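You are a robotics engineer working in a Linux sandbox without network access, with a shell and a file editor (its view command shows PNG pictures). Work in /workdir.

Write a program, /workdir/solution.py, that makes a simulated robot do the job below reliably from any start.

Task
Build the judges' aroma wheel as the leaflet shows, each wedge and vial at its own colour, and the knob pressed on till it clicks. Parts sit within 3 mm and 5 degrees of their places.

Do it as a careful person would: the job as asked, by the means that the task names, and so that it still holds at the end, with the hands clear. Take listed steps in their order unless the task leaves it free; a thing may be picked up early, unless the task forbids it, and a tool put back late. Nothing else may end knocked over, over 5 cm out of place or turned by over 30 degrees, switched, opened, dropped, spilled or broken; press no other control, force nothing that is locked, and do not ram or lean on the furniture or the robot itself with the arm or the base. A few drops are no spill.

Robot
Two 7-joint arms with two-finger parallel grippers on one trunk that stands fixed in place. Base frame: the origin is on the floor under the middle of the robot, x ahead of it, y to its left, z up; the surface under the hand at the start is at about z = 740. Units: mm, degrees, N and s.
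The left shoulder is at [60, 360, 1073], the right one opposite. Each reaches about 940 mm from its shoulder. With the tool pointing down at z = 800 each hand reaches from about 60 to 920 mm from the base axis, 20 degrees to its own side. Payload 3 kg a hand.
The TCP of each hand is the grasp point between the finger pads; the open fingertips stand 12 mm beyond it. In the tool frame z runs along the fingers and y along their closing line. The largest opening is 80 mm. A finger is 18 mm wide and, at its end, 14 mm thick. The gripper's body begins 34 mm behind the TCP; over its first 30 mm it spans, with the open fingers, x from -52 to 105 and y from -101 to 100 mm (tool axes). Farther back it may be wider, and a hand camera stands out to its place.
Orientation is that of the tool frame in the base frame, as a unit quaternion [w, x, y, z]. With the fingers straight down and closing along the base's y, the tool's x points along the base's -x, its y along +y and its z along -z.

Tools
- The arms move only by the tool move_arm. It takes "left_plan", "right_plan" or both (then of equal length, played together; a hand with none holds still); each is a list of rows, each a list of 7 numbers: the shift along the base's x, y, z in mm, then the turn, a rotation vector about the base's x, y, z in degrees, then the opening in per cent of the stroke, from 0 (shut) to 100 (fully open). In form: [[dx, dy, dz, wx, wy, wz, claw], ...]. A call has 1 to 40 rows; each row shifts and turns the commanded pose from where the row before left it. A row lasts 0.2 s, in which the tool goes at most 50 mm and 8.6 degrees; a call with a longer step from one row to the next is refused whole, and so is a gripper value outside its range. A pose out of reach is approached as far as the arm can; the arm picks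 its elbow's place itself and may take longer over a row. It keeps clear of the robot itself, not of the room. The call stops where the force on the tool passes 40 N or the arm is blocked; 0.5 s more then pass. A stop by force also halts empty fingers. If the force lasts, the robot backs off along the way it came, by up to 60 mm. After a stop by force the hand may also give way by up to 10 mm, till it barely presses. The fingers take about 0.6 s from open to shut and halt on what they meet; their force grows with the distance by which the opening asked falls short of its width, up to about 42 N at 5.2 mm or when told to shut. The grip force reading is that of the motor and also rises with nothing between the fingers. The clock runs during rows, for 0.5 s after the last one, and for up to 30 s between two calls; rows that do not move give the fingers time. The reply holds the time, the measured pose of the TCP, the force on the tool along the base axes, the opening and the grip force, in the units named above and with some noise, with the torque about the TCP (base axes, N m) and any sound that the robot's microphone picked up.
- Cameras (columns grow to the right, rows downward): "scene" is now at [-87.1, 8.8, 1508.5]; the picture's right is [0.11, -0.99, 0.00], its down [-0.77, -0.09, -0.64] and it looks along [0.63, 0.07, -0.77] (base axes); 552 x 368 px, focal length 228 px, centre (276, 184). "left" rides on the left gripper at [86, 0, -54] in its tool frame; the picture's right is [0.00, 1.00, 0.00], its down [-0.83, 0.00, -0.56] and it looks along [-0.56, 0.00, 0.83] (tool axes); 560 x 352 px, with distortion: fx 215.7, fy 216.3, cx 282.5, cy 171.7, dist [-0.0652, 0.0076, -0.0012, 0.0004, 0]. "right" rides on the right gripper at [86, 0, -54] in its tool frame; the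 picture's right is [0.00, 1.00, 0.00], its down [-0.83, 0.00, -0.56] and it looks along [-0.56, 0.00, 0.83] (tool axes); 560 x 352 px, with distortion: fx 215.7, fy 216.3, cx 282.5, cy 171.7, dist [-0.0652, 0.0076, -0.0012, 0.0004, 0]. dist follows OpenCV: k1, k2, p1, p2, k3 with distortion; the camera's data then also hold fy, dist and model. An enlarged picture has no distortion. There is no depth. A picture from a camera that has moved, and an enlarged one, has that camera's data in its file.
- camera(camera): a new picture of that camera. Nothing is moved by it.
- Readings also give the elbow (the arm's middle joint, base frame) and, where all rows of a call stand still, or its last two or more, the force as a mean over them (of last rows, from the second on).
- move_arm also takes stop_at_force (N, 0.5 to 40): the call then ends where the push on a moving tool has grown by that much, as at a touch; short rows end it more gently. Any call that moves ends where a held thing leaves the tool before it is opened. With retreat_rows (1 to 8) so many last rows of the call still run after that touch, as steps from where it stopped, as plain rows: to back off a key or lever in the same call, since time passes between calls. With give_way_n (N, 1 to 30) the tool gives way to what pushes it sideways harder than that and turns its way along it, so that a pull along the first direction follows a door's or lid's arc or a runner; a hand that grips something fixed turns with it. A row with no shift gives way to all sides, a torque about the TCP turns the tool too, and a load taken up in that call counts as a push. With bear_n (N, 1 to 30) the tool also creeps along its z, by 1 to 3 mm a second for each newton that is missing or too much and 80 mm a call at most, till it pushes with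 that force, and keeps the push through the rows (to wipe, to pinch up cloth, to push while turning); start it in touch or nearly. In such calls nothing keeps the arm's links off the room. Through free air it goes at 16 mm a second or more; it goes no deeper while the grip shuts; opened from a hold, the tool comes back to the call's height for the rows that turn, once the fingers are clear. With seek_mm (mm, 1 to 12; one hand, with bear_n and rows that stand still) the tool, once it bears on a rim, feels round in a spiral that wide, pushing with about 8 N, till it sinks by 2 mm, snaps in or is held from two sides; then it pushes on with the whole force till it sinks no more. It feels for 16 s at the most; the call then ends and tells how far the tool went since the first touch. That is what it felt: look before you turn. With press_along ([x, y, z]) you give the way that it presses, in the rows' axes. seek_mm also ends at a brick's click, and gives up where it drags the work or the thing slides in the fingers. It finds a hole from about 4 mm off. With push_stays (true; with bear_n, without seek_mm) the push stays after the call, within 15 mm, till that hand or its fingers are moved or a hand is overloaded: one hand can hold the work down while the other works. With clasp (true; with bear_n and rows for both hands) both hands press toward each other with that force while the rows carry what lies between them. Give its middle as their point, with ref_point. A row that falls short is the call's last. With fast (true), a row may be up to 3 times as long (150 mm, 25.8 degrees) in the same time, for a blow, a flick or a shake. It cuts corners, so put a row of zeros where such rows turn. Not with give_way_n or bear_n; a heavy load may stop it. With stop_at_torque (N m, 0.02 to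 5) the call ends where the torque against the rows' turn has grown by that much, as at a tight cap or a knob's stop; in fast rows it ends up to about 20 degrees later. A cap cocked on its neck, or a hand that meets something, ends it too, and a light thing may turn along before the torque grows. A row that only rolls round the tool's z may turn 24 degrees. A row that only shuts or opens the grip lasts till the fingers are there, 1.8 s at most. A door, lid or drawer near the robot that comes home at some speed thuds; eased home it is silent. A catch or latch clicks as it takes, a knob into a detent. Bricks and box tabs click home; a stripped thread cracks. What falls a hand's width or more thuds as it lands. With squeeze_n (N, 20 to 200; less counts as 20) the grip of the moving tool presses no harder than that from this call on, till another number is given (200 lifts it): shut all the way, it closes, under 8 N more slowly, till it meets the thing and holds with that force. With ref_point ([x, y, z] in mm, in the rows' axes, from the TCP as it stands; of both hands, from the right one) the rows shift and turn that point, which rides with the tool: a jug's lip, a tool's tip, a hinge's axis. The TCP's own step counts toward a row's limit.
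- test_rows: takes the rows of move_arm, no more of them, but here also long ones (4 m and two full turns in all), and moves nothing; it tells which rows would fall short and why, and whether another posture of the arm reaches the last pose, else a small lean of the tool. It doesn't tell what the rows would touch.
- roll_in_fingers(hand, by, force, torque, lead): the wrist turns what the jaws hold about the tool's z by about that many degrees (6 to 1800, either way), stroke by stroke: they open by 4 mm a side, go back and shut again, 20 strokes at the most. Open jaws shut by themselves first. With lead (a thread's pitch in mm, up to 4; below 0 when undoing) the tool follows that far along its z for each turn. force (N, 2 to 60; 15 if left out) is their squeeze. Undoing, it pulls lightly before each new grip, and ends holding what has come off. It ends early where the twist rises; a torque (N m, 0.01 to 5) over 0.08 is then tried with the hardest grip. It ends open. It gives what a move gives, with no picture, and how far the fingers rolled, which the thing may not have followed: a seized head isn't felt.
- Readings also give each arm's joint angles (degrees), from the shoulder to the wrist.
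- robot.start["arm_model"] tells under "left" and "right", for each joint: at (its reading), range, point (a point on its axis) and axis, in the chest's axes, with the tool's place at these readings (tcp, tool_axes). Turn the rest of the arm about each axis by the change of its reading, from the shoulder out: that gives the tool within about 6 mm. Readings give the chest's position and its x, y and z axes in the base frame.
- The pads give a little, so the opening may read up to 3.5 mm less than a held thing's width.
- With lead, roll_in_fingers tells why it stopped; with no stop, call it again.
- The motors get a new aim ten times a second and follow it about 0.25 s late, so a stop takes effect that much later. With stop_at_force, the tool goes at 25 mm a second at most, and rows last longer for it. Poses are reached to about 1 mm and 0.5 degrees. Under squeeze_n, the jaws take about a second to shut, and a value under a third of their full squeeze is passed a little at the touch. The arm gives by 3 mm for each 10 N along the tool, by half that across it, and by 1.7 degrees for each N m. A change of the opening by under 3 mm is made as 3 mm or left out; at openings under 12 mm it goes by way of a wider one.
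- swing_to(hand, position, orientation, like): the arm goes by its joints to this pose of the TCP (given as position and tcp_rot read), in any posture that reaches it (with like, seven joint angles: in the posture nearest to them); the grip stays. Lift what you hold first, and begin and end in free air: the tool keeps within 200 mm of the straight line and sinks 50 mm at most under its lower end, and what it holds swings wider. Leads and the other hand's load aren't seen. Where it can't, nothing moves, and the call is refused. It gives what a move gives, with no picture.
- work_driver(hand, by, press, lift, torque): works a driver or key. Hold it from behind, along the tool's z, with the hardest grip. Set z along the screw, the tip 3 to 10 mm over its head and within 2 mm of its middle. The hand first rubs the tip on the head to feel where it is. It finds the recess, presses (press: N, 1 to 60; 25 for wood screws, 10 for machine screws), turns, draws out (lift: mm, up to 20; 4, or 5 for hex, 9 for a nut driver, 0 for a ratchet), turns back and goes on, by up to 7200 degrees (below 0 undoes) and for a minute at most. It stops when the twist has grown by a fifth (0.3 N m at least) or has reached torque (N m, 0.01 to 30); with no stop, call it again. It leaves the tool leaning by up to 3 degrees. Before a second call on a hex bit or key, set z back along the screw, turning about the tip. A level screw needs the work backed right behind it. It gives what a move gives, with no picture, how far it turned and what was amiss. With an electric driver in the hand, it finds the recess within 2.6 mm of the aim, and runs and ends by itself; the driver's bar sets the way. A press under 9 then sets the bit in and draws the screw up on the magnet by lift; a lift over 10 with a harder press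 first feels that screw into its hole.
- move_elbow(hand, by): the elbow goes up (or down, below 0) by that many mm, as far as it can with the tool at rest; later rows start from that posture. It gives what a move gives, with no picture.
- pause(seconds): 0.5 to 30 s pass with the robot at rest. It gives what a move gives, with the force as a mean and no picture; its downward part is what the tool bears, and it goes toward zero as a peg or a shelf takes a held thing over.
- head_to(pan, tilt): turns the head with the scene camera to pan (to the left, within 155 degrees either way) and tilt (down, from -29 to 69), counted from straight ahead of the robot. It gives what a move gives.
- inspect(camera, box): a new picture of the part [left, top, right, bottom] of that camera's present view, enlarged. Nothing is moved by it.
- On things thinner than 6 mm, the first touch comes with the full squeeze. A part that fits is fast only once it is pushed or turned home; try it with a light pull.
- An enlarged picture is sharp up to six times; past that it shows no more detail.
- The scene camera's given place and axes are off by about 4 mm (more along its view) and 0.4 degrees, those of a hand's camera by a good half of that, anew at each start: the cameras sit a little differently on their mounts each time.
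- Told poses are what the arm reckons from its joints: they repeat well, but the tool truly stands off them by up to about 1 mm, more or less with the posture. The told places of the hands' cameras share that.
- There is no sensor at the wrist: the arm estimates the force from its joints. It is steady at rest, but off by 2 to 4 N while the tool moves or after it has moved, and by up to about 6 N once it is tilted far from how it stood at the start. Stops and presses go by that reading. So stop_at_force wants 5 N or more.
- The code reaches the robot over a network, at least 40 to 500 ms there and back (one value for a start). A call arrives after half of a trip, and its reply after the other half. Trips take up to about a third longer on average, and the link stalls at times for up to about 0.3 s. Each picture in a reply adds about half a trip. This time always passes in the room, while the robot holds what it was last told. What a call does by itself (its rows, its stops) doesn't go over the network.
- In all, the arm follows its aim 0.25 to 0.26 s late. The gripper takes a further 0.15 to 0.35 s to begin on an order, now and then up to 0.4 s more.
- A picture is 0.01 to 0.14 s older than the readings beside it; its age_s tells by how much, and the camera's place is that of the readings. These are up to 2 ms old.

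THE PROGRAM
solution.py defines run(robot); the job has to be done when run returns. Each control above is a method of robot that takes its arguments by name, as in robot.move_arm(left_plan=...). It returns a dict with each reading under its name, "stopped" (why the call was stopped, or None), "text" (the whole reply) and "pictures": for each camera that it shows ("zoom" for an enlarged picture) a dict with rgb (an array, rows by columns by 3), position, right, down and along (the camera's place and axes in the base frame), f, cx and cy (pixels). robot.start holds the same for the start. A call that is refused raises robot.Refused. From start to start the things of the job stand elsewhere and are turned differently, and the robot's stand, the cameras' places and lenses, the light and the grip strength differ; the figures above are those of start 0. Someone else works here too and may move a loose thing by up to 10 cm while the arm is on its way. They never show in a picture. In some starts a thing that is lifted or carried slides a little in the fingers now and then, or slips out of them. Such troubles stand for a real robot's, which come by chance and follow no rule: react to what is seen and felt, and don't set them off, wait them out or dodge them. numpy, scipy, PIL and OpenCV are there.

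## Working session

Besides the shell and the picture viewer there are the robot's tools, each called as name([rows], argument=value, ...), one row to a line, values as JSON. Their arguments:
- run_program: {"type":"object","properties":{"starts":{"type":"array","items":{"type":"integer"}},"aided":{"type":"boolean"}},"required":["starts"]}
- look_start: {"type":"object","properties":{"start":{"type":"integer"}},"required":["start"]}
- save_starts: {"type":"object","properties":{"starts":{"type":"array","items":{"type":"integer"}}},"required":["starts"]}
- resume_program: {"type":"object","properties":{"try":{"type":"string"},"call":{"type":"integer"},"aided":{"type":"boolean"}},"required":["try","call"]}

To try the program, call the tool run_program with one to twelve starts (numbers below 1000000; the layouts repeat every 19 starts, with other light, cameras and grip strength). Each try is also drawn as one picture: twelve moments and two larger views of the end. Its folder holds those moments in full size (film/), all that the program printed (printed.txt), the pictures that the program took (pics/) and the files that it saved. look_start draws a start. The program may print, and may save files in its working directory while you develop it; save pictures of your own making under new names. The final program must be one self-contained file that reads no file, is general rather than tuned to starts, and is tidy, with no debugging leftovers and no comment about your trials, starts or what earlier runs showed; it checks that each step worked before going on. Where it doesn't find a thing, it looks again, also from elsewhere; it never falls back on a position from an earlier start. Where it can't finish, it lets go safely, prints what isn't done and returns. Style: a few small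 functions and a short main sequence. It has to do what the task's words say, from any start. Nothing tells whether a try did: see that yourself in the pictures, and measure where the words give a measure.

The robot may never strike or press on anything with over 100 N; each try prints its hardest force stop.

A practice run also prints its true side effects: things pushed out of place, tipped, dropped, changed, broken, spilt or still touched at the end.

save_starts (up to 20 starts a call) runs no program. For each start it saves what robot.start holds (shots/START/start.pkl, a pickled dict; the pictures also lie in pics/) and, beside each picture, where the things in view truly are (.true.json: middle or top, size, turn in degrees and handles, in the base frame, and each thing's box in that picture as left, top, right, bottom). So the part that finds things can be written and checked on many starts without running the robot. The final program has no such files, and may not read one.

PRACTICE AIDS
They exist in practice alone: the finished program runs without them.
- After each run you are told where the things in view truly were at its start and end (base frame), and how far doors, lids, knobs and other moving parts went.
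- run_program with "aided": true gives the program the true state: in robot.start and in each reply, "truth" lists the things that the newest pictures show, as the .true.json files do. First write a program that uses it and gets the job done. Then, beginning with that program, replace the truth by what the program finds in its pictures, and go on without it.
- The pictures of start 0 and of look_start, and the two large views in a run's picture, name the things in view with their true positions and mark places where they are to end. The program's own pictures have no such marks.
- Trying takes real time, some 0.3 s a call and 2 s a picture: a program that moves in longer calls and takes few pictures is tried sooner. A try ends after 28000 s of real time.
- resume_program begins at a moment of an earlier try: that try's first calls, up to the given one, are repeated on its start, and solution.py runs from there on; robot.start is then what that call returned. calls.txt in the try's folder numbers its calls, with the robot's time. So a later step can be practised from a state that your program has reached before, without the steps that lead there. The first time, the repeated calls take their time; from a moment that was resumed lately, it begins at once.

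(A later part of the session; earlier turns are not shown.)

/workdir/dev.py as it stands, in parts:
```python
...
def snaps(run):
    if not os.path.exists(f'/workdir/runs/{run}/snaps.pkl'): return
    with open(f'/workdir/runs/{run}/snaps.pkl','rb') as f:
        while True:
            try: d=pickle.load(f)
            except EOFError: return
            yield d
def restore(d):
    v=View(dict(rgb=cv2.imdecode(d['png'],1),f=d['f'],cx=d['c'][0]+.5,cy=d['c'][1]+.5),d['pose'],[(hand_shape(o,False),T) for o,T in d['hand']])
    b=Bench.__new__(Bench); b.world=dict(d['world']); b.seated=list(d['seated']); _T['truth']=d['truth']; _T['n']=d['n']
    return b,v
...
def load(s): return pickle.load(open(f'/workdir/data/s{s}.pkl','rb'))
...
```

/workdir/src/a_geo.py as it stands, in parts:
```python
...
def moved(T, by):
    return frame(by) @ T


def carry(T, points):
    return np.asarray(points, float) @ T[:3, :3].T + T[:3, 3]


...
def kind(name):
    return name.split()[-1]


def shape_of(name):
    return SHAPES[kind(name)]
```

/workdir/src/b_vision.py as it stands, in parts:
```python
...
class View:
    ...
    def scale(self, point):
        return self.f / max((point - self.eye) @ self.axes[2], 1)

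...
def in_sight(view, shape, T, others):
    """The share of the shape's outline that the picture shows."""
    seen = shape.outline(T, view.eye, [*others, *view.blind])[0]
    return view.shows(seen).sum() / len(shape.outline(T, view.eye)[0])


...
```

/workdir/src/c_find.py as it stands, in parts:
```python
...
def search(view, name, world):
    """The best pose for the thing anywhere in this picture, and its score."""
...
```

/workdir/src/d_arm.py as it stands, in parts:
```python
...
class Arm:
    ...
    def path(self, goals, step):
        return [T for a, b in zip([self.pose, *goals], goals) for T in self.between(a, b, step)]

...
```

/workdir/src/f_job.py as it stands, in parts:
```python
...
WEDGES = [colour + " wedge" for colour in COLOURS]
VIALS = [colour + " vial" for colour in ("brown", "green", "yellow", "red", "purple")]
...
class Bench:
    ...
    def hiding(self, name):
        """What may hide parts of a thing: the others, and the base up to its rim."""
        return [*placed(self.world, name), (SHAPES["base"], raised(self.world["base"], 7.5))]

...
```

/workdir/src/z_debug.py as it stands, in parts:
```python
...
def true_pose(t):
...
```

```bash
cd /workdir && cat src/f_job.py src/z_debug.py build.py ev.sh dev.py
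```

```text
# ---------------------------------------------------------------- the table as the robot knows it

WEDGES = [colour + " wedge" for colour in COLOURS]
VIALS = [colour + " vial" for colour in ("brown", "green", "yellow", "red", "purple")]
STEPS = [*WEDGES, "hub", "knob", *VIALS]    # in the leaflet's order
LOOKOUTS = [None, None, *itertools.product((420, 620), (-150, -420, 150, 420)), None]    # None: the head


class Stuck(Exception):
    """The job can't go on."""


class Bench:
    def __init__(self, robot):
        self.robot, self.arms = robot, [Arm(robot, "right"), Arm(robot, "left")]
        self.world, self.seated = {}, []
        self.luck, self.lookouts = np.random.default_rng(0), iter(LOOKOUTS)

    def seat(self, name):
        if kind(name) in ("hub", "knob"):
            return raised(self.world["base"], FLOOR + PLATE + (20 if name == "knob" else 0))
        wedge = name.replace("vial", "wedge")
        T = self.world["base"] @ frame(yaw=72 * WEDGES.index(wedge)) @ frame((SOCKET_AT + 0.4, 0, FLOOR))
        return T if name == wedge else moved(T, (self.world[wedge] - T)[:3, 3] * [0.6, 0.6, 0] + [0, 0, 9])

    def park(self, *arms):
        for arm in arms:
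            if apart(arm.pose, arm.home)[0] > 20:
                arm.move(*route(arm, self.world, arm.pose, arm.home), arm.home)
                arm.raise_elbow()

    def travel(self, arm, goal, load=None):
        self.park(*(other for other in self.arms if other is not arm))
        if not arm.move(*route(arm, self.world, arm.pose, goal, load), goal):
            return False
        arm.raise_elbow()
        return True

    def fit_base(self, view, near, reach):
        """Find the base near a pose; what is seated on it goes along. Returns whether it was found."""
        old = self.world.get("base", near)
        for turn in (0, -4, 4, -8, 8):
            start = near @ frame(yaw=turn)
            others = placed(self.world, "base", *self.seated)
            start = slide(view, "base", start, reach, others)[1] if reach > 15 else start
            others += [(shape_of(name), start @ np.linalg.inv(old) @ self.world[name]) for name in self.seated]
            T, found = refine(view, SHAPES["base"], slide(view, "base", start, 9, others)[1], ON_TABLE, others)
            note("base", turn, found, err("base", T))  #D
            if found > 0.62:
                self.world.update({name: T @ np.linalg.inv(old) @ self.world[name] for name in self.seated}, base=T)
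                return True
        return False

    def scene_tile(self, whole, point):
        size = np.array(whole.rgb.shape[1::-1])
        half = size * whole.f / 1400
        middle = whole.project(point)[0].clip(half, size - half)
        box = np.r_[middle - half, middle + half].round().astype(int).tolist()
        return View(self.robot.inspect(camera="scene", box=box)["pictures"]["zoom"])

    def survey(self):
        """With both arms aside, find everything in the head camera's pictures."""
        self.park(*self.arms)
        for pan, tilt in ((0, 50), (-15, 45), (15, 55)):
            self.robot.head_to(pan=pan, tilt=tilt)
            whole = View(self.robot.camera(camera="scene")["pictures"]["scene"])
            base = find_base(whole)
            middle = self.scene_tile(whole, base[:3, 3] + [120, 0, 60])
            if self.fit_base(middle, base, 9):
                break
        else:
            raise Stuck("the base is not to be seen")
        self.world = {name: self.world[name] for name in ("base", *self.seated)}
        self.world["leaflet"] = find_leaflet(middle, self.world["base"])
        self.find([self.scene_tile(whole, base[:3, 3] + [-100, y, 0]) for y in (-340, 300)])

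    def find(self, views):
        """Search the pictures for the things whose place is not known."""
        [snap("find", self, view) for view in views]  #D
        for name in (*WEDGES, "rack", *VIALS, "hub", "knob"):
            if name not in self.world:
                score, T = max((search(view, name, self.world) for view in views), key=lambda s: s[0])
                note("find", name, score, err(name, T))  #D
                if score > FAIR:
                    self.world[name] = T

    def hunt(self, name):
        """Look for a lost thing with the head camera, then from above with the hands' cameras."""
        note("HUNT", name)  #D
        for spot in self.lookouts:
            if spot is None:
                self.survey()
            else:
                arm = self.arms[int(spot[1] > 0)]
                self.travel(arm, frame((*spot, 960)) @ DOWN)
                self.find([arm.look(WIDE)])
            if name in self.world:
                return
        raise Stuck(f"the {name} is not to be found")

    def hiding(self, name):
        """What may hide parts of a thing: the others, and the base up to its rim."""
        return [*placed(self.world, name), (SHAPES["base"], raised(self.world["base"], 7.5))]

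    def on_base(self, T):
        return np.linalg.norm((T - self.world["base"])[:2, 3]) < 115

    def update(self, view, wanted):
        """Bring the places of the things near a hand's camera up to date."""
        snap("update", self, view, wanted)  #D
        if self.on_base(self.world[wanted]):
            self.fit_base(view, self.world["base"], 9)
        for name, T in list(self.world.items()):
            others = self.hiding(name)
            if name == wanted:
                fits = [search(view, name, self.world), match(view, name, T, others, 20)]
                if self.on_base(T):
                    fits.append(match(view, name, T, others, 0, ANY_WAY))
                score, T = max(fits, key=lambda f: f[0])
                note("update", name, np.array([f[0] for f in fits]) * 100, err(name, T))  #D
                del self.world[name]
            elif (name in ("base", "leaflet", *self.seated) or view.scale(T[:3, 3]) < 0.6
                  or in_sight(view, shape_of(name), T, others) < 0.6):
                continue
            else:
                score, T = match(view, name, T, others, 15)
                score, T = (score, T) if score > FAIR else search(view, name, self.world)
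                note("   near", name, score, err(name, T))  #D
            if score > FAIR:
                self.world[name] = T

    def sits(self, view, name):
        """Whether the picture shows the part in its place."""
        snap("check", self, view, name)  #D
        self.fit_base(view, self.world["base"], 9)
        score, T = match(view, name, self.seat(name), self.hiding(name), 0, (3, 3, 0.3, 1, 1, 3))
        off = np.linalg.inv(self.seat(name)) @ T
        note("check", name, score, twist_of(off), err(name, T))  #D
        if score < 0.13:
            return False
        self.world[name] = T
        return np.hypot(*off[:2, 3]) < 2.7 and (kind(name) != "wedge" or abs(heading(off[:, 0])) < 4)


# ---------------------------------------------------------------- handling the parts

FIRM, SLID = (0.7, 0.4, 0.7, 0.7, 0.7, 2), (3, 0.4, 3, 1, 6, 5)    # how far a held part may be off, in the tool frame
PRESS = {"press_along": [0, 0, -1]}


def choose(bench, name, seat, luck):
    """A move for the part which the robot itself finds in reach."""
    for _ in range(8):
        move = plan(bench.arms, bench.world, name, seat, luck)
        if move is None:
            return None
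        place = move.stop @ move.spin @ np.linalg.inv(bench.world[name]) @ move.pick
        bench.park(*(arm for arm in bench.arms if arm is not move.arm))
        if move.arm.can(raised(move.pick, HOVER), move.pick, raised(move.pick, 110), raised(place, HOVER), place):
            return move
        note("REACH")  #D
        luck = bench.luck


def approach(bench, name, aside, luck):
    """Bring a hand over the part until a close look agrees with the plan. Returns the move, or None."""
    seen = False
    for _ in range(6):
        if name not in bench.world:
            bench.hunt(name)
            seen = False
        move = choose(bench, name, None if aside else bench.seat(name), luck)
        if move is None:
            return None
        distance, angle = apart(move.arm.pose, raised(move.pick, HOVER))
        if seen and distance < 30 and angle < 45:
            return move
        move.arm.asked, luck = GRIPS[kind(name)][1] + SLACK, None
        seen = bench.travel(move.arm, raised(move.pick, HOVER))
        bench.update(move.arm.look(WIDE), name)


def holds(arm, name):
    return abs(arm.opening - GRIPS[kind(name)][1] + 1) < 4


def pick(bench, move, name):
    """Take the part. Returns its pose in the tool frame, or None."""
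    arm = move.arm
    if bench.travel(arm, raised(move.pick, HOVER)) and arm.move(move.pick, step=10, stop_at_force=12):
        arm.grip(0)
        if holds(arm, name):
            holding(name)  #D
            bench.lookouts = iter(LOOKOUTS)
            return np.linalg.inv(arm.pose) @ bench.world.pop(name)
    note("MISSED", name)  #D


def see_held(view, arm, name, held):
    """Where the part now sits in the fingers."""
    T, found = refine(view, shape_of(name), arm.pose @ held, FIRM, reach=1, pivot=arm.pose)
    fits = [(found + 0.07, T)]
    for down, tip in itertools.product((0, -4, -8), (0, -7, 7)):
        start = raised(arm.pose @ frame(pitch=tip) @ held, down)
        fits.append(refine(view, shape_of(name), start, SLID, reach=2.5, pivot=arm.pose)[::-1])
    score, T = max(fits, key=lambda f: f[0])
    note("held" if T is fits[0][1] else "SLID", np.array([f[0] for f in fits]) * 100, twist_of(np.linalg.inv(arm.pose) @ T @ np.linalg.inv(held)), err(name, T))  #D
    return np.linalg.inv(arm.pose) @ T


def aim(bench, view, name):
    """Measure the part's seat in a close picture. Returns whether it was seen."""
    if not any(bench.fit_base(view, bench.world["base"], reach) for reach in (9, 40)):
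        return False
    if kind(name) == "vial":
        wedge = name.replace("vial", "wedge")
        bench.world[wedge], found = refine(view, SHAPES["wedge"], bench.world[wedge], (1.5, 1.5, 0.3, 0.1, 0.1, 1.5),
                                           bench.hiding(wedge), reach=2)
        note("socket", found, err(wedge, bench.world[wedge]))  #D
    return True


def lower(arm, name, goal, into_seat):
    """Lower the part till it touches; on a seat's rim, feel for the way in. Returns whether it is down."""
    if arm.move(raised(goal, GRIPS[kind(name)][2] + 5), step=15, stop_at_force=10):
        arm.move(raised(goal, -3), step=3, stop_at_force=8)
    note("gap", name, (arm.pose - goal)[:3, 3])  #D
    if into_seat and holds(arm, name) and (arm.pose - goal)[2, 3] > 2.5:
        arm.stay(2, bear_n=10, seek_mm=4, **PRESS)
        note("SEEK gap", name, (arm.pose - goal)[:3, 3])  #D
    if into_seat and holds(arm, name) and name == "knob":
        return any("snap" in arm.stay(8, bear_n=force, **PRESS)["text"] for force in (20, 30))
    return holds(arm, name) and (arm.pose - goal)[2, 3] < 3


def place(bench, move, name, held):
    """Carry the held part to the move's end and set it down. Returns whether it got there."""
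    arm = move.arm

    def goal():
        return (bench.seat(name) if move.final else move.stop) @ move.spin @ np.linalg.inv(held)

    for _ in range(4):
        bench.travel(arm, raised(goal(), GRIPS[kind(name)][2] + 45), carry(held, shape_of(name).points))
        if not holds(arm, name):
            note("LOST", name)  #D
            snap("lost", bench, arm.look(WIDE), name)  #D
            return False
        view = arm.look(NEAR)
        snap("place", bench, view, name, arm.pose, held, move.final)  #D
        held = see_held(view, arm, name, held)
        view.blind.append((shape_of(name), arm.pose @ held))
        if move.final and not aim(bench, view, name):
            bench.survey()
        elif lower(arm, name, goal(), move.final):
            bench.world[name] = arm.pose @ held
            return True
    return False


def shift(bench, name, aside=False, luck=None):
    """Make one move with the part, toward its seat or else aside. Returns whether the part has arrived."""
    move = approach(bench, name, aside, luck)
    if move is None:
        if not aside:
            make_room(bench, name)
        return False
    arm, origin = move.arm, bench.world[name]
    held = pick(bench, move, name)
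    down = held is not None and place(bench, move, name, held)
    if held is not None and not down and holds(arm, name):
        place(bench, Move(arm, move.pick, origin, UPRIGHT, False), name, held)
    arm.grip(GRIPS[kind(name)][1] + SLACK)
    arm.move(raised(arm.pose, HOVER), step=25)
    arrived = down and (aside or move.final and bench.sits(arm.look(NEAR), name))
    holding(None) if move.final else 0  #D
    return arrived


def make_room(bench, name):
    """Move aside a neighbour that keeps the fingers from the part; with none, look at everything anew."""
    note("ROOM", name)  #D
    for other in STEPS[::-1]:
        if name in bench.world and other in bench.world and other not in (name, *bench.seated):
            without = {k: T for k, T in bench.world.items() if k != other}
            near = apart(bench.world[name], bench.world[other])[0] < 200
            if near and plan(bench.arms, without, name, bench.seat(name)) and shift(bench, other, aside=True):
                return
    bench.survey()


def install(bench, name):
    if not any(shift(bench, name, luck=bench.luck if attempt > 2 else None) for attempt in range(9)):
        raise Stuck(f"the {name} would not go into its place")
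    bench.seated.append(name)
    progress(name)  #D


def run(robot):
    bench = Bench(robot)
    try:
        bench.park(*bench.arms)
        for arm in bench.arms:
            arm.calibrate()
        bench.survey()
        preseat(bench)  #D
        for name in STEPS:
            if name in bench.seated: continue  #D
            install(bench, name)
    except (Stuck, robot.Refused) as reason:
        print(f"Stopped: {reason}. Not done: {', '.join(name for name in STEPS if name not in bench.seated)}.")
    else:
        print("The aroma wheel is built.")
    bench.park(*bench.arms)


import time as _time, pickle as _pickle
np.set_printoptions(precision=1, suppress=True, linewidth=250)
_T = {"t0": _time.time(), "sim": 0.0, "truth": {}, "n": 0, "pics": 0}
def true_pose(t):
    n=t['name']; c=np.array(t['centre'],float); y=t['yaw']
    if 'wedge' in n: return n, frame(c,y-90)@frame([7.1,0,-14.5])
    if 'rack' in n: return 'rack',frame([c[0],c[1],740],y)
    if 'vial' in n: return n.replace(' aroma',''),frame(c,y,-t['tilt'])@frame([0,0,-31])
    if 'hub' in n: return 'hub',frame(c,y,-t['tilt'])@frame([0,0,-10])
    if 'knob' in n: return 'knob',frame(c,y,-t['tilt'])@frame([0,0,-30])
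    if 'base' in n: return 'base',frame([c[0],c[1],740],y-90)
    if 'leaflet' not in n: return n+str(int(c[1])),frame(c)
    return 'leaflet',frame([c[0],c[1],740],y+90)@frame([-96,0,0])
def twist_of(T): return np.r_[T[:3,3],Rotation.from_matrix(T[:3,:3]).as_rotvec(degrees=True)]
def err(name,T):
    if T is None: return 'none'
    s=f"at {T[:3,3].round(1)} up{T[2,2]:.2f} h{heading(T[:,0] if abs(T[2,2])>.7 else T[:,2]):.0f}"
    if name in _T['truth']:
        t=_T['truth'][name]; U=true_pose(t)[1]; m=[-7.1,0,14.5] if 'wedge' in name else [0,0,{'vial':31,'hub':10,'knob':30}.get(kind(name),0)]
        s+=f" ERR {(carry(T,m)-carry(U,m)).round(1)} tilt{t['tilt']}"+(f" yaw{wrap(heading(T[:,0])-heading(U[:,0])):.1f}" if kind(name) in ('wedge','base') else '')
    return s
def note(*a):
    out=[]
    for x in a:
        if isinstance(x,dict) and 'text' in x:
            s=a[1]; out.append(f"F{x[s+'_force']} o{x[s+'_opening']} J{[round(j) for j in x[s+'_joint angles']]} "+' '.join(l[:400] for l in x['text'].split('\n') if not l.startswith(('left_','right_','left joints','right joints','chest','head','time'))))
        elif isinstance(x,(float,np.floating)): out.append(f"{x:.2f}")
        else: out.append(str(x))
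    out=[o.replace('the force on the tool changed by as much as was asked; the commanded pose now lies on the row\'s line, as far along as the','FORCE') for o in out]
    print(f"[{_T['n']} {_T['sim']:.0f}s {_time.time()-_T['t0']:.0f}r]",*out,flush=True,file=_T.get('log'))
class _Proxy:
    def __init__(s,r): s._r=r
    def __getattr__(s,k):
        f=getattr(s._r,k)
        if k in('start','Refused'): return f
        def g(**kw):
            if _T['n']-_T.get('mark',0)>LIMIT: _T['mark']=1e9; raise Stuck('DEV LIMIT')
            _T['n']+=1; r=f(**kw); _T['sim']=r.get('time_s',_T['sim'])
            if r.get('pictures'):
                _T['pics']+=1
                for t in r.get('truth') or []:
                    n=true_pose(t)[0]; o=_T['truth'].get(n)
                    if o and n!=_T.get('held') and (np.linalg.norm(np.subtract(o['centre'],t['centre']))>4 or abs(o['tilt']-t['tilt'])>8): note('MOVED',n,o['centre'],o['tilt'],'->',t['centre'],t['tilt'])
                    _T['truth'][n]=t
            return r
        return g
_run=run
def run(robot):
    _T['log']=open('log.txt','w'); _T['t0']=_time.time(); _run(_Proxy(robot)); note('end')
def snap(tag,bench,view,*args):
    d=dict(tag=tag,n=_T['n'],world=dict(bench.world),seated=list(bench.seated),png=cv2.imencode('.png',view.rgb.astype(np.uint8))[1],f=view.f,c=view.centre,pose=view.pose,args=args,truth=dict(_T['truth']),
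           hand=[(round(a.opening),a.pose) for a in bench.arms if view.blind and a.pose is view.blind[0][1]])
    with open('snaps.pkl','ab') as f: _pickle.dump(d,f)
PRESEAT=0
def preseat(bench):
    for name in STEPS[:PRESEAT]:
        bench.world[name]=bench.seat(name); bench.seated.append(name)
LIMIT=90
def progress(name): _T['mark']=_T['n']; note('DONE',name)
def holding(name): _T['held']=name
import sys,glob
final='final' in sys.argv
s=''.join(open(f).read() for f in sorted(glob.glob('/workdir/src/[a-f]_*.py')))
if final: s=''.join(l for l in s.splitlines(True) if not l.rstrip().endswith('#D'))
else: s+=open('/workdir/src/z_debug.py').read()
for a in sys.argv[1:]:
    if '=' in a: s+=a+'\n'
open('/workdir/solution.py','w').write(s); compile(s,'s','exec'); print(len(s.splitlines()),'lines')
#!/bin/bash
for d in runs/$1_start${2:-*}; do echo "== $d $(tail -1 $d/log.txt | cut -c1-20) $(head -c 150 $d/printed.txt)"; grep -av "MOVED leaflet" $d/log.txt | grep -a "MOVED\|SLID\|LOST\|SEEK\|MISSED\|HUNT\|REACH\|ROOM\|heard: [^s]\|short\|left the\|blocked\|RETRY" | cut -c1-${W:-210} | head -${N:-14}; done
import sys,glob,pickle,time,json,os
def note(*a): pass
def snap(*a): pass
for f in sorted(glob.glob('/workdir/src/[a-f]_*.py')): exec(compile(open(f).read(),f,'exec'),globals())
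_dbg=open('/workdir/src/z_debug.py').read(); exec(_dbg[:_dbg.index('class _Proxy')],globals())
def snaps(run):
    if not os.path.exists(f'/workdir/runs/{run}/snaps.pkl'): return
    with open(f'/workdir/runs/{run}/snaps.pkl','rb') as f:
        while True:
            try: d=pickle.load(f)
            except EOFError: return
            yield d
def restore(d):
    v=View(dict(rgb=cv2.imdecode(d['png'],1),f=d['f'],cx=d['c'][0]+.5,cy=d['c'][1]+.5),d['pose'],[(hand_shape(o,False),T) for o,T in d['hand']])
    b=Bench.__new__(Bench); b.world=dict(d['world']); b.seated=list(d['seated']); _T['truth']=d['truth']; _T['n']=d['n']
    return b,v
def truth(s):
    th={}
    for c in ['scene','left','right']:
        for t in json.load(open(f'/workdir/shots/{s}/pics/000_{c}.true.json'))['things']: th[t['name']]=t
    try: th.update(pickle.load(open(f'/workdir/data/s{s}.pkl','rb'))['truth'])
    except Exception: pass
    return dict(true_pose(t) for t in th.values())
def load(s): return pickle.load(open(f'/workdir/data/s{s}.pkl','rb'))
def overlay(view,things,sc=2,label='',others=()):
    im=cv2.resize(np.ascontiguousarray(view.rgb[...,::-1]).astype(np.uint8),None,fx=sc,fy=sc,interpolation=cv2.INTER_CUBIC)
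    for shape,T in things:
        p,_=shape.outline(T,view.eye,others)
        if len(p):
            for u,v in (view.project(p)+.5)*sc-.5:
                if abs(u)+abs(v)<1e4: cv2.circle(im,(int(round(u)),int(round(v))),1 if sc>=1.5 else 0,(255,255,0),-1)
    cv2.putText(im,label,(3,14),0,.5,(0,255,255)); return im
def sheet(ims,cols,out='/tmp/m.png'):
    H=max(i.shape[0] for i in ims);W=max(i.shape[1] for i in ims); o=[]
    for i in ims: c=np.zeros((H,W,3),np.uint8); c[:i.shape[0],:i.shape[1]]=i; o.append(c)
    while len(o)%cols:o.append(o[0]*0)
    cv2.imwrite(out,np.vstack([np.hstack(o[i:i+cols]) for i in range(0,len(o),cols)]))
np.set_printoptions(precision=2,suppress=True,linewidth=200)
```

```bash
cd /workdir && ls runs | tail -30; ls runs/016_start9 runs/016_start9/pics; cat runs/016_start9/log.txt | cut -c1-200 | tail -20; cat t16.py t12.py t2.py; du -sh runs; df -h /workdir | tail -1
```

```text
007_start6
007_start7
007_start8
007_start9
008_start10
008_start11
008_start12
008_start13
008_start14
008_start15
008_start16
008_start17
008_start18
009_start0
010_start0
011_start0
012_start0
013_start0
014_start0
015_start1
015_start2
015_start3
016_start11
016_start2
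016_start4
016_start5
016_start6
016_start7
016_start8
016_start9
runs/016_start9:
calls.txt
film
film.png
log.txt
pics
printed.txt
solution.py

runs/016_start9/pics:
000_left.json
000_left.png
000_right.json
000_right.png
000_scene.json
000_scene.png
006_zoom.json
006_zoom.png
007_zoom.json
007_zoom.png
009_scene.json
009_scene.png
010_zoom.json
010_zoom.png
012_scene.json
012_scene.png
013_zoom.json
013_zoom.png
015_scene.json
015_scene.png
016_zoom.json
016_zoom.png
[3 7s 6r]   move left 8 {} [ 399.9  600.9 1080. ] F[-0.5, 1.5, -1.2] o80.0 J[-15, -34, -24, 153, -2, 42, -36] 
[4 8s 8r]   elbow left [ 400.   600.3 1079.6] F[-0.1, 1.0, -1.4] o80.0 J[-28, -32, -10, 153, 10, 43, -44] 
[5 8s 14r] camera right [ 87.1   0.1 -52.3] 0.92
[6 8s 15r] camera left [ 84.4   0.4 -51.3] 0.94
[9 10s 22r] base 0 0.59 at [604.3  49.  740. ] up1.00 h-180
[9 10s 22r] base -4 0.59 at [604.3  49.  740. ] up1.00 h-180
[9 10s 22r] base 4 0.59 at [604.3  49.  740. ] up1.00 h-180
[9 10s 22r] base -8 0.58 at [604.3  49.  740. ] up1.00 h-180
[9 10s 22r] base 8 0.59 at [604.3  49.  740. ] up1.00 h-180
[12 13s 28r] base 0 0.55 at [603.9  47.3 740. ] up1.00 h-180
[12 13s 28r] base -4 0.54 at [603.9  47.3 740. ] up1.00 h-180
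[12 13s 28r] base 4 0.41 at [604.2  47.3 740. ] up1.00 h-170
[12 13s 28r] base -8 0.54 at [603.9  47.3 740. ] up1.00 h-180
[12 13s 28r] base 8 0.41 at [604.2  47.2 740. ] up1.00 h-169
[15 16s 34r] base 0 0.62 at [604.4  50.7 740. ] up1.00 h-180
[15 16s 34r] base -4 0.61 at [604.4  50.7 740. ] up1.00 h-180
[15 16s 34r] base 4 0.62 at [604.4  50.7 740. ] up1.00 h-180
[15 16s 34r] base -8 0.61 at [604.4  50.7 740. ] up1.00 h-180
[15 16s 34r] base 8 0.61 at [604.4  50.7 740. ] up1.00 h-180
[15 16s 34r] end
from dev import *
import dev,collections
def parts(view,name,T,others):
    shape=shape_of(name); middle=carry(T,shape.middle)
    T2,found=refine(view,shape,T,ON_TABLE,others,reach=1.5)
    points,ways=shape.outline(T2,view.eye,[*others,*view.blind])
    out = points[::2] + 5 * (points[::2] - middle) / np.linalg.norm(points[::2] - middle, axis=1)[:, None]
    out = out[np.isinf(shape.entry(T2, view.eye, out - view.eye))]
    core = carry(T2, shape.core)
    inner, outer = (view.read(view.tint(name), p).sum() / max(len(p), 1) for p in (core, out))
    s=slide(view,name,T2,0,others)[0]
    return found,inner,outer,s/max(inner-.5*outer,1e-3),found*s
R=collections.defaultdict(list)
for r in sorted(os.path.basename(p) for p in glob.glob('runs/01[56]_*')):
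    for d in snaps(r):
        if d['tag']=='update':
            b,v=restore(d); name=d['args'][0]; t=d['truth'].get(name)
            if not t or t['centre'][2]>780: continue
            T=true_pose(t)[1]
            if kind(name)=='knob' and t['tilt']>50:
                T=b.world[name]; T=moved(T,np.array(t['centre'])-carry(T,[0,0,30]))
            p=parts(v,name,T,b.hiding(name)); R[name+('L' if t['tilt']>50 else '')].append((*p,r[4:],d['n']))
for n,l in R.items():
    a=np.array([x[:5] for x in l]); print(f'{n:14s} n={len(l)} median',np.median(a,0),'worst',*[(np.array(l[k][:5]),l[k][5:]) for k in np.argsort(a[:,4])[:2]])
from dev import *
ims=[]
for d in snaps(sys.argv[1]):
    if d['n'] in map(int,sys.argv[2:]):
        b,v=restore(d); name=d['args'][0]
        ims.append(overlay(v,[],1.5,str(d['n'])))
        if d['tag']=='update': b.update(v,name); th=placed(b.world)
        else:
            class A: pose=d['args'][1]
            held=see_held(v,A,name,d['args'][2]); v.blind.append((shape_of(name),A.pose@held)); aim(b,v,name); th=placed(b.world)+[v.blind[-1]]
        ims.append(overlay(v,th,1.5,str(d['n']),th+v.blind))
sheet(ims,2)
from dev import *
ims=[]
for s in ([int(a) for a in sys.argv[1:]] or [s for s in range(19) if s!=13]):
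    d=load(s); tr=truth(s); t0=time.time()
    V={t:View(d[t]['pic']) for t in ('full','left','right','mid','over')}
    sb,B=find_base(V['full']); qb,B=match(V['mid'],'base',B,(),10)
    off=(B-tr['base'])[:3,3]; w={'base':B}
    ql,w['leaflet']=find_leaflet(V['mid'],B)
    out=f'{s} base {qb:.2f} leaf {ql:.2f}'+(f" {(w['leaflet']-tr['leaflet'])[:2,3]-off[:2]} {heading(w['leaflet'][:,0])-heading(tr['leaflet'][:,0]):.1f}" if 'leaflet' in tr else '')+' |'
    for n in [c+' wedge' for c in COLOURS]+['rack']+[c+' vial' for c in COLOURS]+['hub','knob']:
        r=sorted([search(V[t],n,w) for t in ('left','right')],key=lambda t:-t[0]); sc,T=r[0]
        if T is None: out+=f' {n} NONE!'; continue
        w[n]=T; sh=shape_of(n); e=np.linalg.norm(carry(T,sh.middle)-carry(tr[n],sh.middle)-off); ax=0 if kind(n) in('wedge','rack') else 2
        a=np.degrees(np.arccos(np.clip(T[:3,ax]@tr[n][:3,ax],-1,1))); a=min(a,180-a) if n=='rack' else a
        out+=f' {n[0]}{kind(n)[0]}{sc*100:.0f}/{r[1][0]*100:.0f}'+(f'(BAD {e:.0f},{a:.0f})' if e>12 or a>8 else '')
    print(out,'%.0fs'%(time.time()-t0),flush=True)
    ims+=[overlay(V[t],placed(w),1.5,str(s),placed(w)) for t in ('right',)]
sheet(ims[:6],2)
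710M	runs
/dev/vda        252G  2.2G   79G   3% /
```

```bash
cd /workdir && cat > t17.py <<'E'
from dev import *
def pic(run,n):
    j=json.load(open(f'runs/{run}/pics/{n}.json')); j=j.get('camera',j) if isinstance(j.get('camera'),dict) else j
    return j
print(pic('016_start9','010_zoom'))
E
python t17.py
```

```text
{'position': [-86.1, 0.1, 1509.2], 'right': [0.0008, -1.0, 0.0], 'down': [-0.7651, -0.0006, -0.6439], 'along': [0.6439, 0.0005, -0.7651], 'f': 699.3, 'cx': 306.9, 'cy': 292.2, 'age_s': 0.023}
```

View /workdir/runs/016_start9/pics/010_zoom.png

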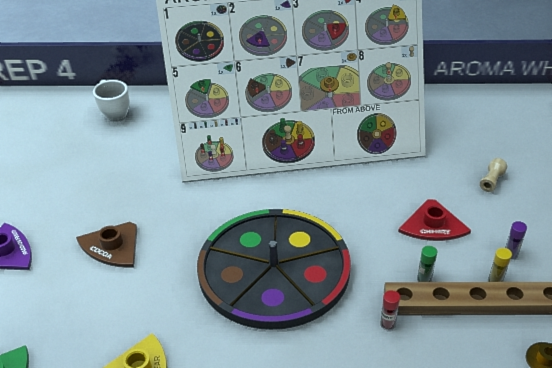

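```bash
cd /workdir && cat runs/01[456]_*/log.txt | grep -a "\] base " | awk '{print $5,$6}' | awk '{b=int($2*20)/20; c[$1" "b]++} END{for(k in c) print k,c[k]}' | sort -k1,1n -k2,2n; cat runs/01[456]_*/log.txt | grep -a "\] base " | awk '$6<0.72' | cut -c1-150 | grep ERR | head -40
```

```text
-8 0.3 1
-8 0.5 1
-8 0.55 1
-8 0.6 1
-4 0.4 1
-4 0.5 1
-4 0.55 1
-4 0.6 1
0 0.4 1
0 0.55 2
0 0.6 1
0 0.7 2
0 0.75 14
0 0.8 20
0 0.85 42
0 0.9 55
0 0.95 37
0 1 1
4 0.4 1
4 0.5 1
4 0.55 1
4 0.6 1
8 0.3 1
8 0.4 1
8 0.55 1
8 0.6 1
[20 36s 59r] base 0 0.44 at [ 611.2 -103.3  740.5] up1.00 h-179 ERR [ 1.2 -3.3  0.5] tilt0 yaw1.3
[20 36s 60r] base -4 0.40 at [ 610.9 -103.6  740.3] up1.00 h179 ERR [ 0.9 -3.6  0.3] tilt0 yaw-1.1
[20 36s 60r] base 4 0.50 at [ 611.4 -103.1  740.6] up1.00 h-178 ERR [ 1.4 -3.1  0.6] tilt0 yaw2.4
[20 36s 60r] base -8 0.32 at [ 601.  -105.1  740. ] up1.00 h171 ERR [-9.  -5.1  0. ] tilt0 yaw-9.0
[20 36s 60r] base 8 0.34 at [ 602.5 -106.1  740.1] up1.00 h-173 ERR [-7.5 -6.1  0.1] tilt0 yaw7.5
```

```bash
cd /workdir && grep -a -l "base 0 0.44" runs/01[456]_*/log.txt; f=$(grep -a -l "base 0 0.44" runs/01[456]_*/log.txt); grep -a -B12 -A14 "base 0 0.44" $f | cut -c1-200
```

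```text
runs/016_start8/log.txt
[11 10s 33r] plan purple wedge left cost 0.73 tip 0 to [ 544.9 -114.6  754.1] 1.00
[13 22s 39r]   move left 14 {} [743.1 235.7 851.4] F[-0.3, 0.5, -0.4] o48.0 J[3, 41, 9, 92, -8, 48, -28] 
[14 22s 40r] MOVED leaflet [1010.0, 210.0, 768.0] 0 -> [939.0, -106.0, 873.0] 0
[14 22s 42r] update purple wedge [49.3 49.2] at [745.7 250.3 739.9] up1.00 h177 ERR [ 0.7 -1.1  0.4] tilt0 yaw-0.1
[14 22s 42r]    near yellow wedge 0.37 at [591.4 122.8 740.1] up1.00 h-105 ERR [ 0.2 -0.4  0.6] tilt0 yaw0.8
[14 22s 42r]    near brown wedge 0.38 at [735.8 100.8 739.9] up1.00 h-2 ERR [ 0.7 -1.   0.4] tilt0 yaw-1.3
[14 22s 44r] plan purple wedge left cost 0.64 tip 0 to [ 544.9 -114.6  754.1] 1.00
[16 26s 46r]   move left 3 {} [746.1 250.6 850.7] F[0.6, -0.6, 0.2] o48.0 J[0, 41, 11, 92, -10, 48, -39] 
[17 30s 50r]   move left 10 {'stop_at_force': 12} [745.8 250.6 766. ] F[1.8, 0.5, 1.4] o48.0 J[1, 51, 9, 90, -11, 41, -38] 
[18 32s 52r]   stay left 0 {} [745.8 250.6 766.2] 32.90 F[2.0, 0.6, 1.3] o32.9 J[1, 51, 9, 90, -11, 41, -38] 
[19 36s 58r]   move left 16 {} [ 545.  -114.7  832.8] F[0.0, 0.8, -1.0] o32.9 J[32, 41, 14, 96, -13, 44, 1] 
[20 36s 59r] held [91.8 84.8 84.9 86.  67.6 75.2 65.8 49.3 45.2 29.7] [ 0.5  0.3 -0.4 -0.3 -0.1  0.1] at [ 544.9 -114.6  807. ] up1.00 h179 ERR [-0.1 -0.6  0.5] tilt0 yaw-0.5
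[20 36s 59r] base 0 0.44 at [ 611.2 -103.3  740.5] up1.00 h-179 ERR [ 1.2 -3.3  0.5] tilt0 yaw1.3
[20 36s 60r] base -4 0.40 at [ 610.9 -103.6  740.3] up1.00 h179 ERR [ 0.9 -3.6  0.3] tilt0 yaw-1.1
[20 36s 60r] base 4 0.50 at [ 611.4 -103.1  740.6] up1.00 h-178 ERR [ 1.4 -3.1  0.6] tilt0 yaw2.4
[20 36s 60r] base -8 0.32 at [ 601.  -105.1  740. ] up1.00 h171 ERR [-9.  -5.1  0. ] tilt0 yaw-9.0
[20 36s 60r] base 8 0.34 at [ 602.5 -106.1  740.1] up1.00 h-173 ERR [-7.5 -6.1  0.1] tilt0 yaw7.5
[20 36s 60r] base 0 0.89 at [ 610.7 -100.6  740.6] up1.00 h-180 ERR [ 0.7 -0.6  0.6] tilt0 yaw0.0
[21 39s 64r]   move left 4 {'stop_at_force': 10} [ 547.3 -100.9  791.6] F[1.0, 0.4, 0.8] o32.9 J[32, 44, 13, 97, -14, 40, 2] 
[22 41s 67r]   move left 6 {'stop_at_force': 8} [ 546.9 -100.8  779.8] F[-0.3, 1.3, 4.8] o32.9 J[32, 46, 12, 97, -14, 39, 2] 
[22 41s 67r] gap purple wedge [-0.6  0.1 -0.6]
[23 43s 69r]   stay left 48 {} [ 546.9 -100.8  779.8] 48.00 F[1.0, -0.1, 1.7] o48.0 J[32, 46, 12, 97, -14, 39, 2] 
[24 44s 71r]   move left 5 {} [ 546.9 -100.9  863.1] F[0.8, -0.6, -1.3] o48.0 J[31, 37, 14, 98, -12, 46, 1] 
[25 44s 71r] base 0 0.94 at [ 610.7 -101.1  740.7] up1.00 h180 ERR [ 0.7 -1.1  0.7] tilt0 yaw-0.0
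[25 44s 72r] check purple wedge 0.36 [ 0.6 -1.1 -0.1 -0.8 -0.1  0.4] at [546.7 -99.9 754.6] up1.00 h-180 ERR [-0.2 -0.1  1. ] tilt0 yaw0.4
[25 44s 72r] DONE purple wedge
[25 44s 72r] plan red wedge right cost 1.21 tip 0 to [ 591.  -161.4  754.7] 1.00
```

```bash
cd /workdir && grep -a -B4 -A12 "left the" runs/016_start7/log.txt | cut -c1-260; cat runs/016_start7/printed.txt | head -30
```

```text
[62 118s 173r] plan green wedge left cost 2.23 tip -10 to [761.7  36.5 754.7] 1.00
[64 121s 175r]   move left 2 {} [427.5 326.1 850.2] F[0.4, -0.6, 1.5] o47.7 J[12, 1, -8, 156, 8, 33, -162] 
[65 125s 177r]   move left 10 {'stop_at_force': 12} [428.  326.1 766.1] F[1.4, -0.6, 2.3] o47.7 J[10, 17, -3, 153, 16, 19, -169] 
[66 127s 179r]   stay left 0 {} [428.1 326.1 766. ] 33.00 F[0.2, 1.4, 3.9] o33.0 J[10, 17, -3, 153, 16, 20, -169] 
[67 129s 182r]   move left 17 {} [589.5 185.8 838.2] F[0.6, 0.4, 2.1] o0.0 J[20, 24, -3, 123, 18, 37, -116] stopped in row 9 (left hand): the held thing left the tool; the commanded pose is now the measured one
[67 129s 182r] LOST green wedge
[69 131s 184r]   stay left 48 {} [589.4 185.5 838. ] 48.00 F[0.3, -0.4, 2.2] o48.0 J[20, 24, -3, 123, 19, 36, -116] 
[70 132s 185r]   move left 5 {} [589.4 185.2 923.1] F[-0.4, 0.7, 1.0] o48.0 J[20, 14, -4, 123, 15, 46, -112] 
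[70 132s 185r] HUNT green wedge
[71 137s 189r]   move left 17 {} [ 400.4  600.1 1080.2] F[1.1, -0.1, 3.4] o48.0 J[-23, -33, -16, 154, 5, 42, -40] 
[74 138s 195r] base 0 0.99 at [699.2   5.3 739.9] up1.00 h-180 ERR [-10.8   5.3  -0.1] tilt0 yaw0.4
[76 138s 197r] find green wedge 0.59 at [525.8 234.  740. ] up1.00 h-32 ERR [-12.2   3.8   0.5] tilt0 yaw0.3
[76 138s 198r] find brown wedge 0.46 at [688.7 240.6 740. ] up1.00 h-63 ERR [-14.5   3.9   0.5] tilt0 yaw-0.1
[76 138s 198r] find rack 0.61 at [ 699.1 -285.8  740. ] up1.00 h111 ERR [-10.9   7.2  -0. ] tilt0
[76 138s 198r] find brown vial 0.40 at [ 679.9 -237.6  745. ] up1.00 h-0 ERR [-11.1   6.4  -0. ] tilt0
[76 138s 199r] find green vial 0.39 at [ 698.7 -285.7  745. ] up1.00 h-0 ERR [-11.3   7.3  -0. ] tilt0
[76 138s 200r] find yellow vial 0.47 at [ 544.4 -323.2  740. ] up1.00 h0 ERR [-9.6  5.8 -0. ] tilt0
--
[109 208s 287r] plan hub right cost 3.63 tip 0 to [709.9  -0.5 764.5] 1.00
[111 210s 290r]   move right 3 {} [ 600.8 -231.6  846.7] F[1.1, 1.3, 0.3] o42.2 J[-6, 23, 18, 126, -13, 33, -8] 
[112 214s 294r]   move right 10 {'stop_at_force': 12} [ 600.9 -230.   761.3] F[1.6, 0.0, 0.4] o42.2 J[-1, 35, 13, 123, -18, 24, -4] 
[113 216s 296r]   stay right 0 {} [ 600.9 -230.   761.3] 27.80 F[1.7, 0.0, 0.4] o27.8 J[-1, 35, 13, 123, -18, 24, -4] 
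[114 217s 299r]   move right 10 {} [ 616.2 -197.6  837.5] F[0.8, 0.4, -0.4] o0.0 J[-4, 28, 20, 120, -16, 35, -9] stopped in row 4 (right hand): the held thing left the tool; the commanded pose is now the measured one
[114 217s 299r] LOST hub
[116 219s 301r]   stay right 42 {} [ 616.1 -197.6  837.5] 42.60 F[0.6, -0.2, 0.4] o42.6 J[-4, 28, 20, 120, -16, 35, -9] 
[117 220s 302r]   move right 5 {} [ 615.4 -197.5  922.2] F[1.9, 0.0, -0.4] o42.6 J[-6, 18, 23, 120, -10, 44, -13] 
[117 220s 302r] HUNT hub
[118 223s 305r]   move right 12 {} [ 400.1 -600.5 1079.6] F[0.8, 0.2, 1.5] o42.6 J[-32, -31, -6, 153, 13, 43, -46] 
[121 225s 310r] base 0 0.94 at [699.4   5.4 739.9] up1.00 h-175 ERR [-10.6   5.4  -0.1] tilt0 yaw4.6
[123 225s 313r] find rack 0.59 at [ 699.1 -285.7  740. ] up1.00 h111 ERR [-10.9   7.3  -0. ] tilt0
[123 225s 313r] find brown vial 0.38 at [ 679.9 -237.5  745. ] up1.00 h-1 ERR [-11.1   6.5  -0. ] tilt0
[123 225s 314r] find green vial 0.41 at [ 698.7 -285.6  745. ] up1.00 h0 ERR [-11.3   7.4  -0. ] tilt0
[123 225s 315r] find yellow vial 0.47 at [ 544.7 -323.4  740. ] up1.00 h0 ERR [-9.3  5.6 -0. ] tilt0
[123 225s 315r] find red vial 0.39 at [ 661.2 -189.5  745. ] up1.00 h-0 ERR [-11.8   6.5  -0. ] tilt0
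[123 225s 315r] find purple vial 0.48 at [ 526.8 -224.6  740. ] up1.00 h-0 ERR [-10.2   5.4   0. ] tilt0
Stopped: the brown vial is not to be found. Not done: brown vial, green vial, yellow vial, red vial, purple vial.
```

```bash
cd /workdir && for r in runs/01[56]_*; do echo "== $r"; grep -a -A8 "\] held\|\] SLID" $r/log.txt | grep -a "held\|SLID\|\] base\|socket\|gap" | sed -e 's/held \[[^]]*\] \[[^]]*\]/held/' -e 's/^\[[^]]*\]//' -e 's/at \[[^]]*\] up[^ ]* h[^ ]*//' -e 's/tilt//' | awk '/held|SLID/{printf "\n"} {printf "%s |",$0}' | grep -a "gap hub\|gap knob" | grep -a base | cut -c1-220; done
```

```text
== runs/015_start1
== runs/015_start2
== runs/015_start3
== runs/016_start11
 held  ERR [ 0.1 -0.3 -0.4] 0 | base 0 0.81  ERR [-0.6 -1.5  1.1] 0 yaw-0.3 | gap hub [-0.   0.8 -2.8] | base 0 0.82  ERR [-0.6 -1.7  0.7] 0 yaw-0.1 |
 SLID [86.5 86.8 84.6 86.1 53.7 87.5 36.2 50.1 57.6 27.8] [-1.7  0.2  0.3  0.2  1.9 -0.8]  ERR [ 0.3  0.6 -0.7] 0 | base 0 0.91  ERR [ 0.1 -1.1  0.3] 0 yaw-0.0 | gap knob [0.1 0.9 0.1] | base 0 0.96  ERR [-0.4 -0.4  0. ]
== runs/016_start2
 held  ERR [ 0.4  0.7 -0.2] 0 | base 0 0.84  ERR [0.5 1.9 0.5] 0 yaw-0.2 | gap hub [ 0.5 -0.3 30.6] |
 held  ERR [ 1.1  0.2 -0.4] 1 | base 0 0.97  ERR [ 0.7  1.3 -0.1] 0 yaw-0.1 | gap knob [ 0.2  0.5 10.7] | SEEK gap knob [-1.  -2.7 -1. ] |
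== runs/016_start4
 held  ERR [-0.3 -1.   0.4] 0 | base 0 0.86  ERR [ 0.4 -0.1  1.4] 0 yaw-0.3 | gap hub [ 0.1 -0.3 -1.9] | base 0 0.91  ERR [ 0.5 -0.5  1.7] 0 yaw-0.3 |
 held  ERR [0.3 0.4 0.1] 1 | base 0 0.85  ERR [0.2 0.5 1.3] 0 yaw-0.1 | gap knob [ 0.3 -0.  -0.4] | base 0 0.98  ERR [0.5 1.5 1. ] 0 yaw-0.1 |
== runs/016_start5
 held  ERR [-0.3 -0.2 -1.5] 0 | base 0 0.80  ERR [-0.   0.7  0. ] 0 yaw0.0 | gap hub [ 0.6 -0.3 -1.6] | base 0 0.88  ERR [ 0.9  1.5 -0. ] 0 yaw0.2 |
 held  ERR [ 0.2  1.3 -0.5] 0 | base 0 0.94  ERR [ 0.5  1.7 -0.3] 0 yaw0.2 | gap knob [-0.1  0.6 11.2] | SEEK gap knob [-0.1 -4.2 -2. ] |
== runs/016_start6
 held  ERR [-0.2 -0.5 -0.4] 1 | base 0 0.93  ERR [-1.   0.1  0.6] 0 yaw0.0 | gap hub [ 0.4 -0.2 -1.6] | base 0 0.89  ERR [-0.9  0.   0.4] 0 yaw-0.0 |
 held  ERR [ 0.8  0.1 -0.3] 1 | base 0 0.96  ERR [0.2 0.5 0.2] 0 yaw0.0 | gap knob [0.  0.3 0.3] | base 0 0.98  ERR [-0.4  0.8  0.1] 0 yaw0.0 |
== runs/016_start7
 held  ERR [ 0.   0.7 -0.8] 0 | base 0 0.96  ERR [ 0.  -0.1  0.5] 0 yaw0.0 | gap hub [ 0.5 -0.6 -1.8] | base 0 0.92  ERR [ 0.5 -0.   0.3] 0 yaw0.1 |
 SLID [90.8 93.4 92.6 92.6 61.8 92.6 46.8 54.  55.2 43. ] [-0.4 -0.3  0.2  0.   1.2 -0.1]  ERR [ 0.1  0.9 -0.7] 0 | base 0 0.96  ERR [ 0.8 -0.1  0.1] 0 yaw0.1 | gap knob [0.6 0.9 0.3] | base 0 0.97  ERR [0.5 0.5 0.1] 0 y
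== runs/016_start8
 SLID [89.1 88.8 88.7 90.9 88.7 46.3 88.  33.2 33.7 44.2] [-0.2 -0.4  1.   0.  -0.1  0.9]  ERR [-0.1  0.4 -0.9] 0 | base 0 0.72  ERR [-0.3  0.2  0.7] 0 yaw-0.1 | gap hub [-0.2  0.7 -2.5] | base 0 0.83  ERR [-0.8  0.8  0.
 SLID [85.  86.  86.  88.2 84.7 83.1 56.2 59.  55.4 31.6] [-0.9 -0.3  1.  -1.   1.7  1.8]  ERR [-0.2  1.4 -1.6] 1 | base 0 0.95  ERR [-0.1  1.3 -0.2] 0 yaw0.1 | gap knob [ 0.2 -0.2 -0.2] | base 0 0.98  ERR [-0.2  1.2 -0.
== runs/016_start9grep: runs/015_start1/log.txt: No such file or directory
grep: runs/015_start2/log.txt: No such file or directory
grep: runs/015_start3/log.txt: No such file or directory
```

```bash
cd /workdir && cat > t18.py <<'E'
# true scores and false scores of search in hand/head snaps
from dev import *
import collections
R=collections.defaultdict(list);F=collections.defaultdict(list)
pat=sys.argv[1]; tags=sys.argv[2].split(','); every=int(sys.argv[3]) if len(sys.argv)>3 else 1; only=sys.argv[4:] 
k=0
for r in sorted(os.path.basename(p) for p in glob.glob('runs/'+pat)):
    for d in snaps(r):
        if d['tag'] not in tags: continue
        k+=1
        if k%every: continue
        b,v=restore(d); tr={n:true_pose(t)[1] for n,t in d['truth'].items()}
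        if d['tag']=='find':
            off=(b.world['base']-tr['base'])[:3,3]; tr={n:moved(T,off) for n,T in tr.items()}
        for name in (*WEDGES,'rack',*VIALS,'hub','knob'):
            if name in b.seated or name not in tr: continue
            if not only or any(o in name for o in only):
                sh=shape_of(name); m=carry(tr[name],sh.middle if kind(name)!='knob' else [0,0,30])
                vis=in_sight(v,sh,tr[name],b.hiding(name))
                sc,T=search(v,name,b.world)
                e=99 if T is None else np.linalg.norm(carry(T,sh.middle if kind(name)!='knob' else [0,0,30])-m)
                tag=(r[1:3]+r[9:],d['n'],round(float(sc),2),round(float(e),1))
                if vis>.8 and v.scale(m)>.55: R[name].append((sc*(e<12),e,tag))
                if e>=12 and T is not None: F[name].append((sc,tag))
            if d['tag']=='find' and name not in b.world: b.world[name]=tr[name] if kind(name)!='knob' else tr[name]
for n in R:
    l=sorted(R[n]); f=sorted(F[n],reverse=True)
    print(f'{n:13s} n={len(l)} med {np.median([x[0] for x in l]):.2f} low',*[x[2] for x in l[:3]],'| false',*[x[1] for x in f[:3]])
E
time python t18.py '016_*' find 1 & (time python t18.py '016_*' update 4 > /tmp/u.txt; ) ; wait; cat /tmp/u.txt
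```

```text
green wedge   n=7 med 0.51 low ('167', 45, 0.46, 2.0) ('165', 61, 0.47, 1.2) ('168', 45, 0.48, 2.0) | false
knob          n=6 med 0.35 low ('168', 106, 0.31, 1.8) ('1611', 122, 0.34, 0.6) ('167', 155, 0.35, 0.7) | false ('167', 109, 0.15, 163.1) ('164', 94, 0.14, 382.9) ('166', 29, 0.09, 1168.4)
rack          n=10 med 0.65 low ('165', 177, 0.52, 0.9) ('164', 31, 0.54, 0.6) ('164', 153, 0.56, 0.8) | false ('166', 154, 0.01, 100.0)
brown vial    n=5 med 0.42 low ('164', 94, 0.33, 1.9) ('1611', 174, 0.37, 1.3) ('164', 31, 0.42, 2.2) | false ('167', 109, 0.09, 260.0) ('168', 45, 0.06, 474.6) ('162', 122, 0.05, 44.4)
green vial    n=4 med 0.40 low ('1611', 174, 0.32, 0.7) ('164', 153, 0.37, 0.5) ('164', 31, 0.42, 1.7) | false ('165', 61, 0.29, 44.3) ('166', 154, 0.13, 42.9) ('162', 59, 0.13, 616.7)
red vial      n=10 med 0.43 low ('162', 122, 0.35, 3.8) ('164', 153, 0.38, 1.1) ('1611', 174, 0.39, 0.9) | false ('165', 177, 0.17, 60.6) ('166', 93, 0.03, 89.6) ('1611', 61, 0.01, 617.7)
purple vial   n=8 med 0.44 low ('164', 217, 0.32, 0.8) ('167', 109, 0.41, 0.6) ('1611', 243, 0.44, 1.1) | false ('166', 212, 0.19, 58.7) ('166', 154, 0.14, 61.5) ('165', 177, 0.07, 262.1)
brown wedge   n=2 med 0.44 low ('162', 59, 0.41, 1.1) ('168', 45, 0.46, 2.4) | false ('166', 93, 0.02, 21.5)
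yellow vial   n=7 med 0.41 low ('167', 109, 0.33, 0.2) ('168', 166, 0.39, 0.3) ('166', 154, 0.4, 1.4) | false ('164', 31, 0.11, 529.6) ('1611', 174, 0.09, 397.8) ('164', 153, 0.09, 435.0)
red wedge     n=1 med 0.50 low ('164', 31, 0.5, 1.2) | false
hub           n=3 med 0.55 low ('167', 109, 0.52, 1.0) ('164', 94, 0.55, 1.0) ('166', 154, 0.58, 1.1) | false ('1611', 61, 0.0, 839.9) ('168', 45, 0.0, 821.7)
purple wedge  n=1 med 0.59 low ('166', 29, 0.59, 0.4) | false
yellow wedge  n=3 med 0.42 low ('167', 45, 0.41, 0.7) ('166', 29, 0.42, 1.3) ('168', 45, 0.52, 1.0) | falseTraceback (most recent call last):
  File "/workdir/t18.py", line 14, in <module>
    off=(b.world['base']-tr['base'])[:3,3]; tr={n:moved(T,off) for n,T in tr.items()}
                         ~~^^^^^^^^
KeyError: 'base'

real	0m0.868s
user	0m0.600s
sys	0m0.104s

real	0m57.353s
user	0m56.157s
sys	0m0.680s
```

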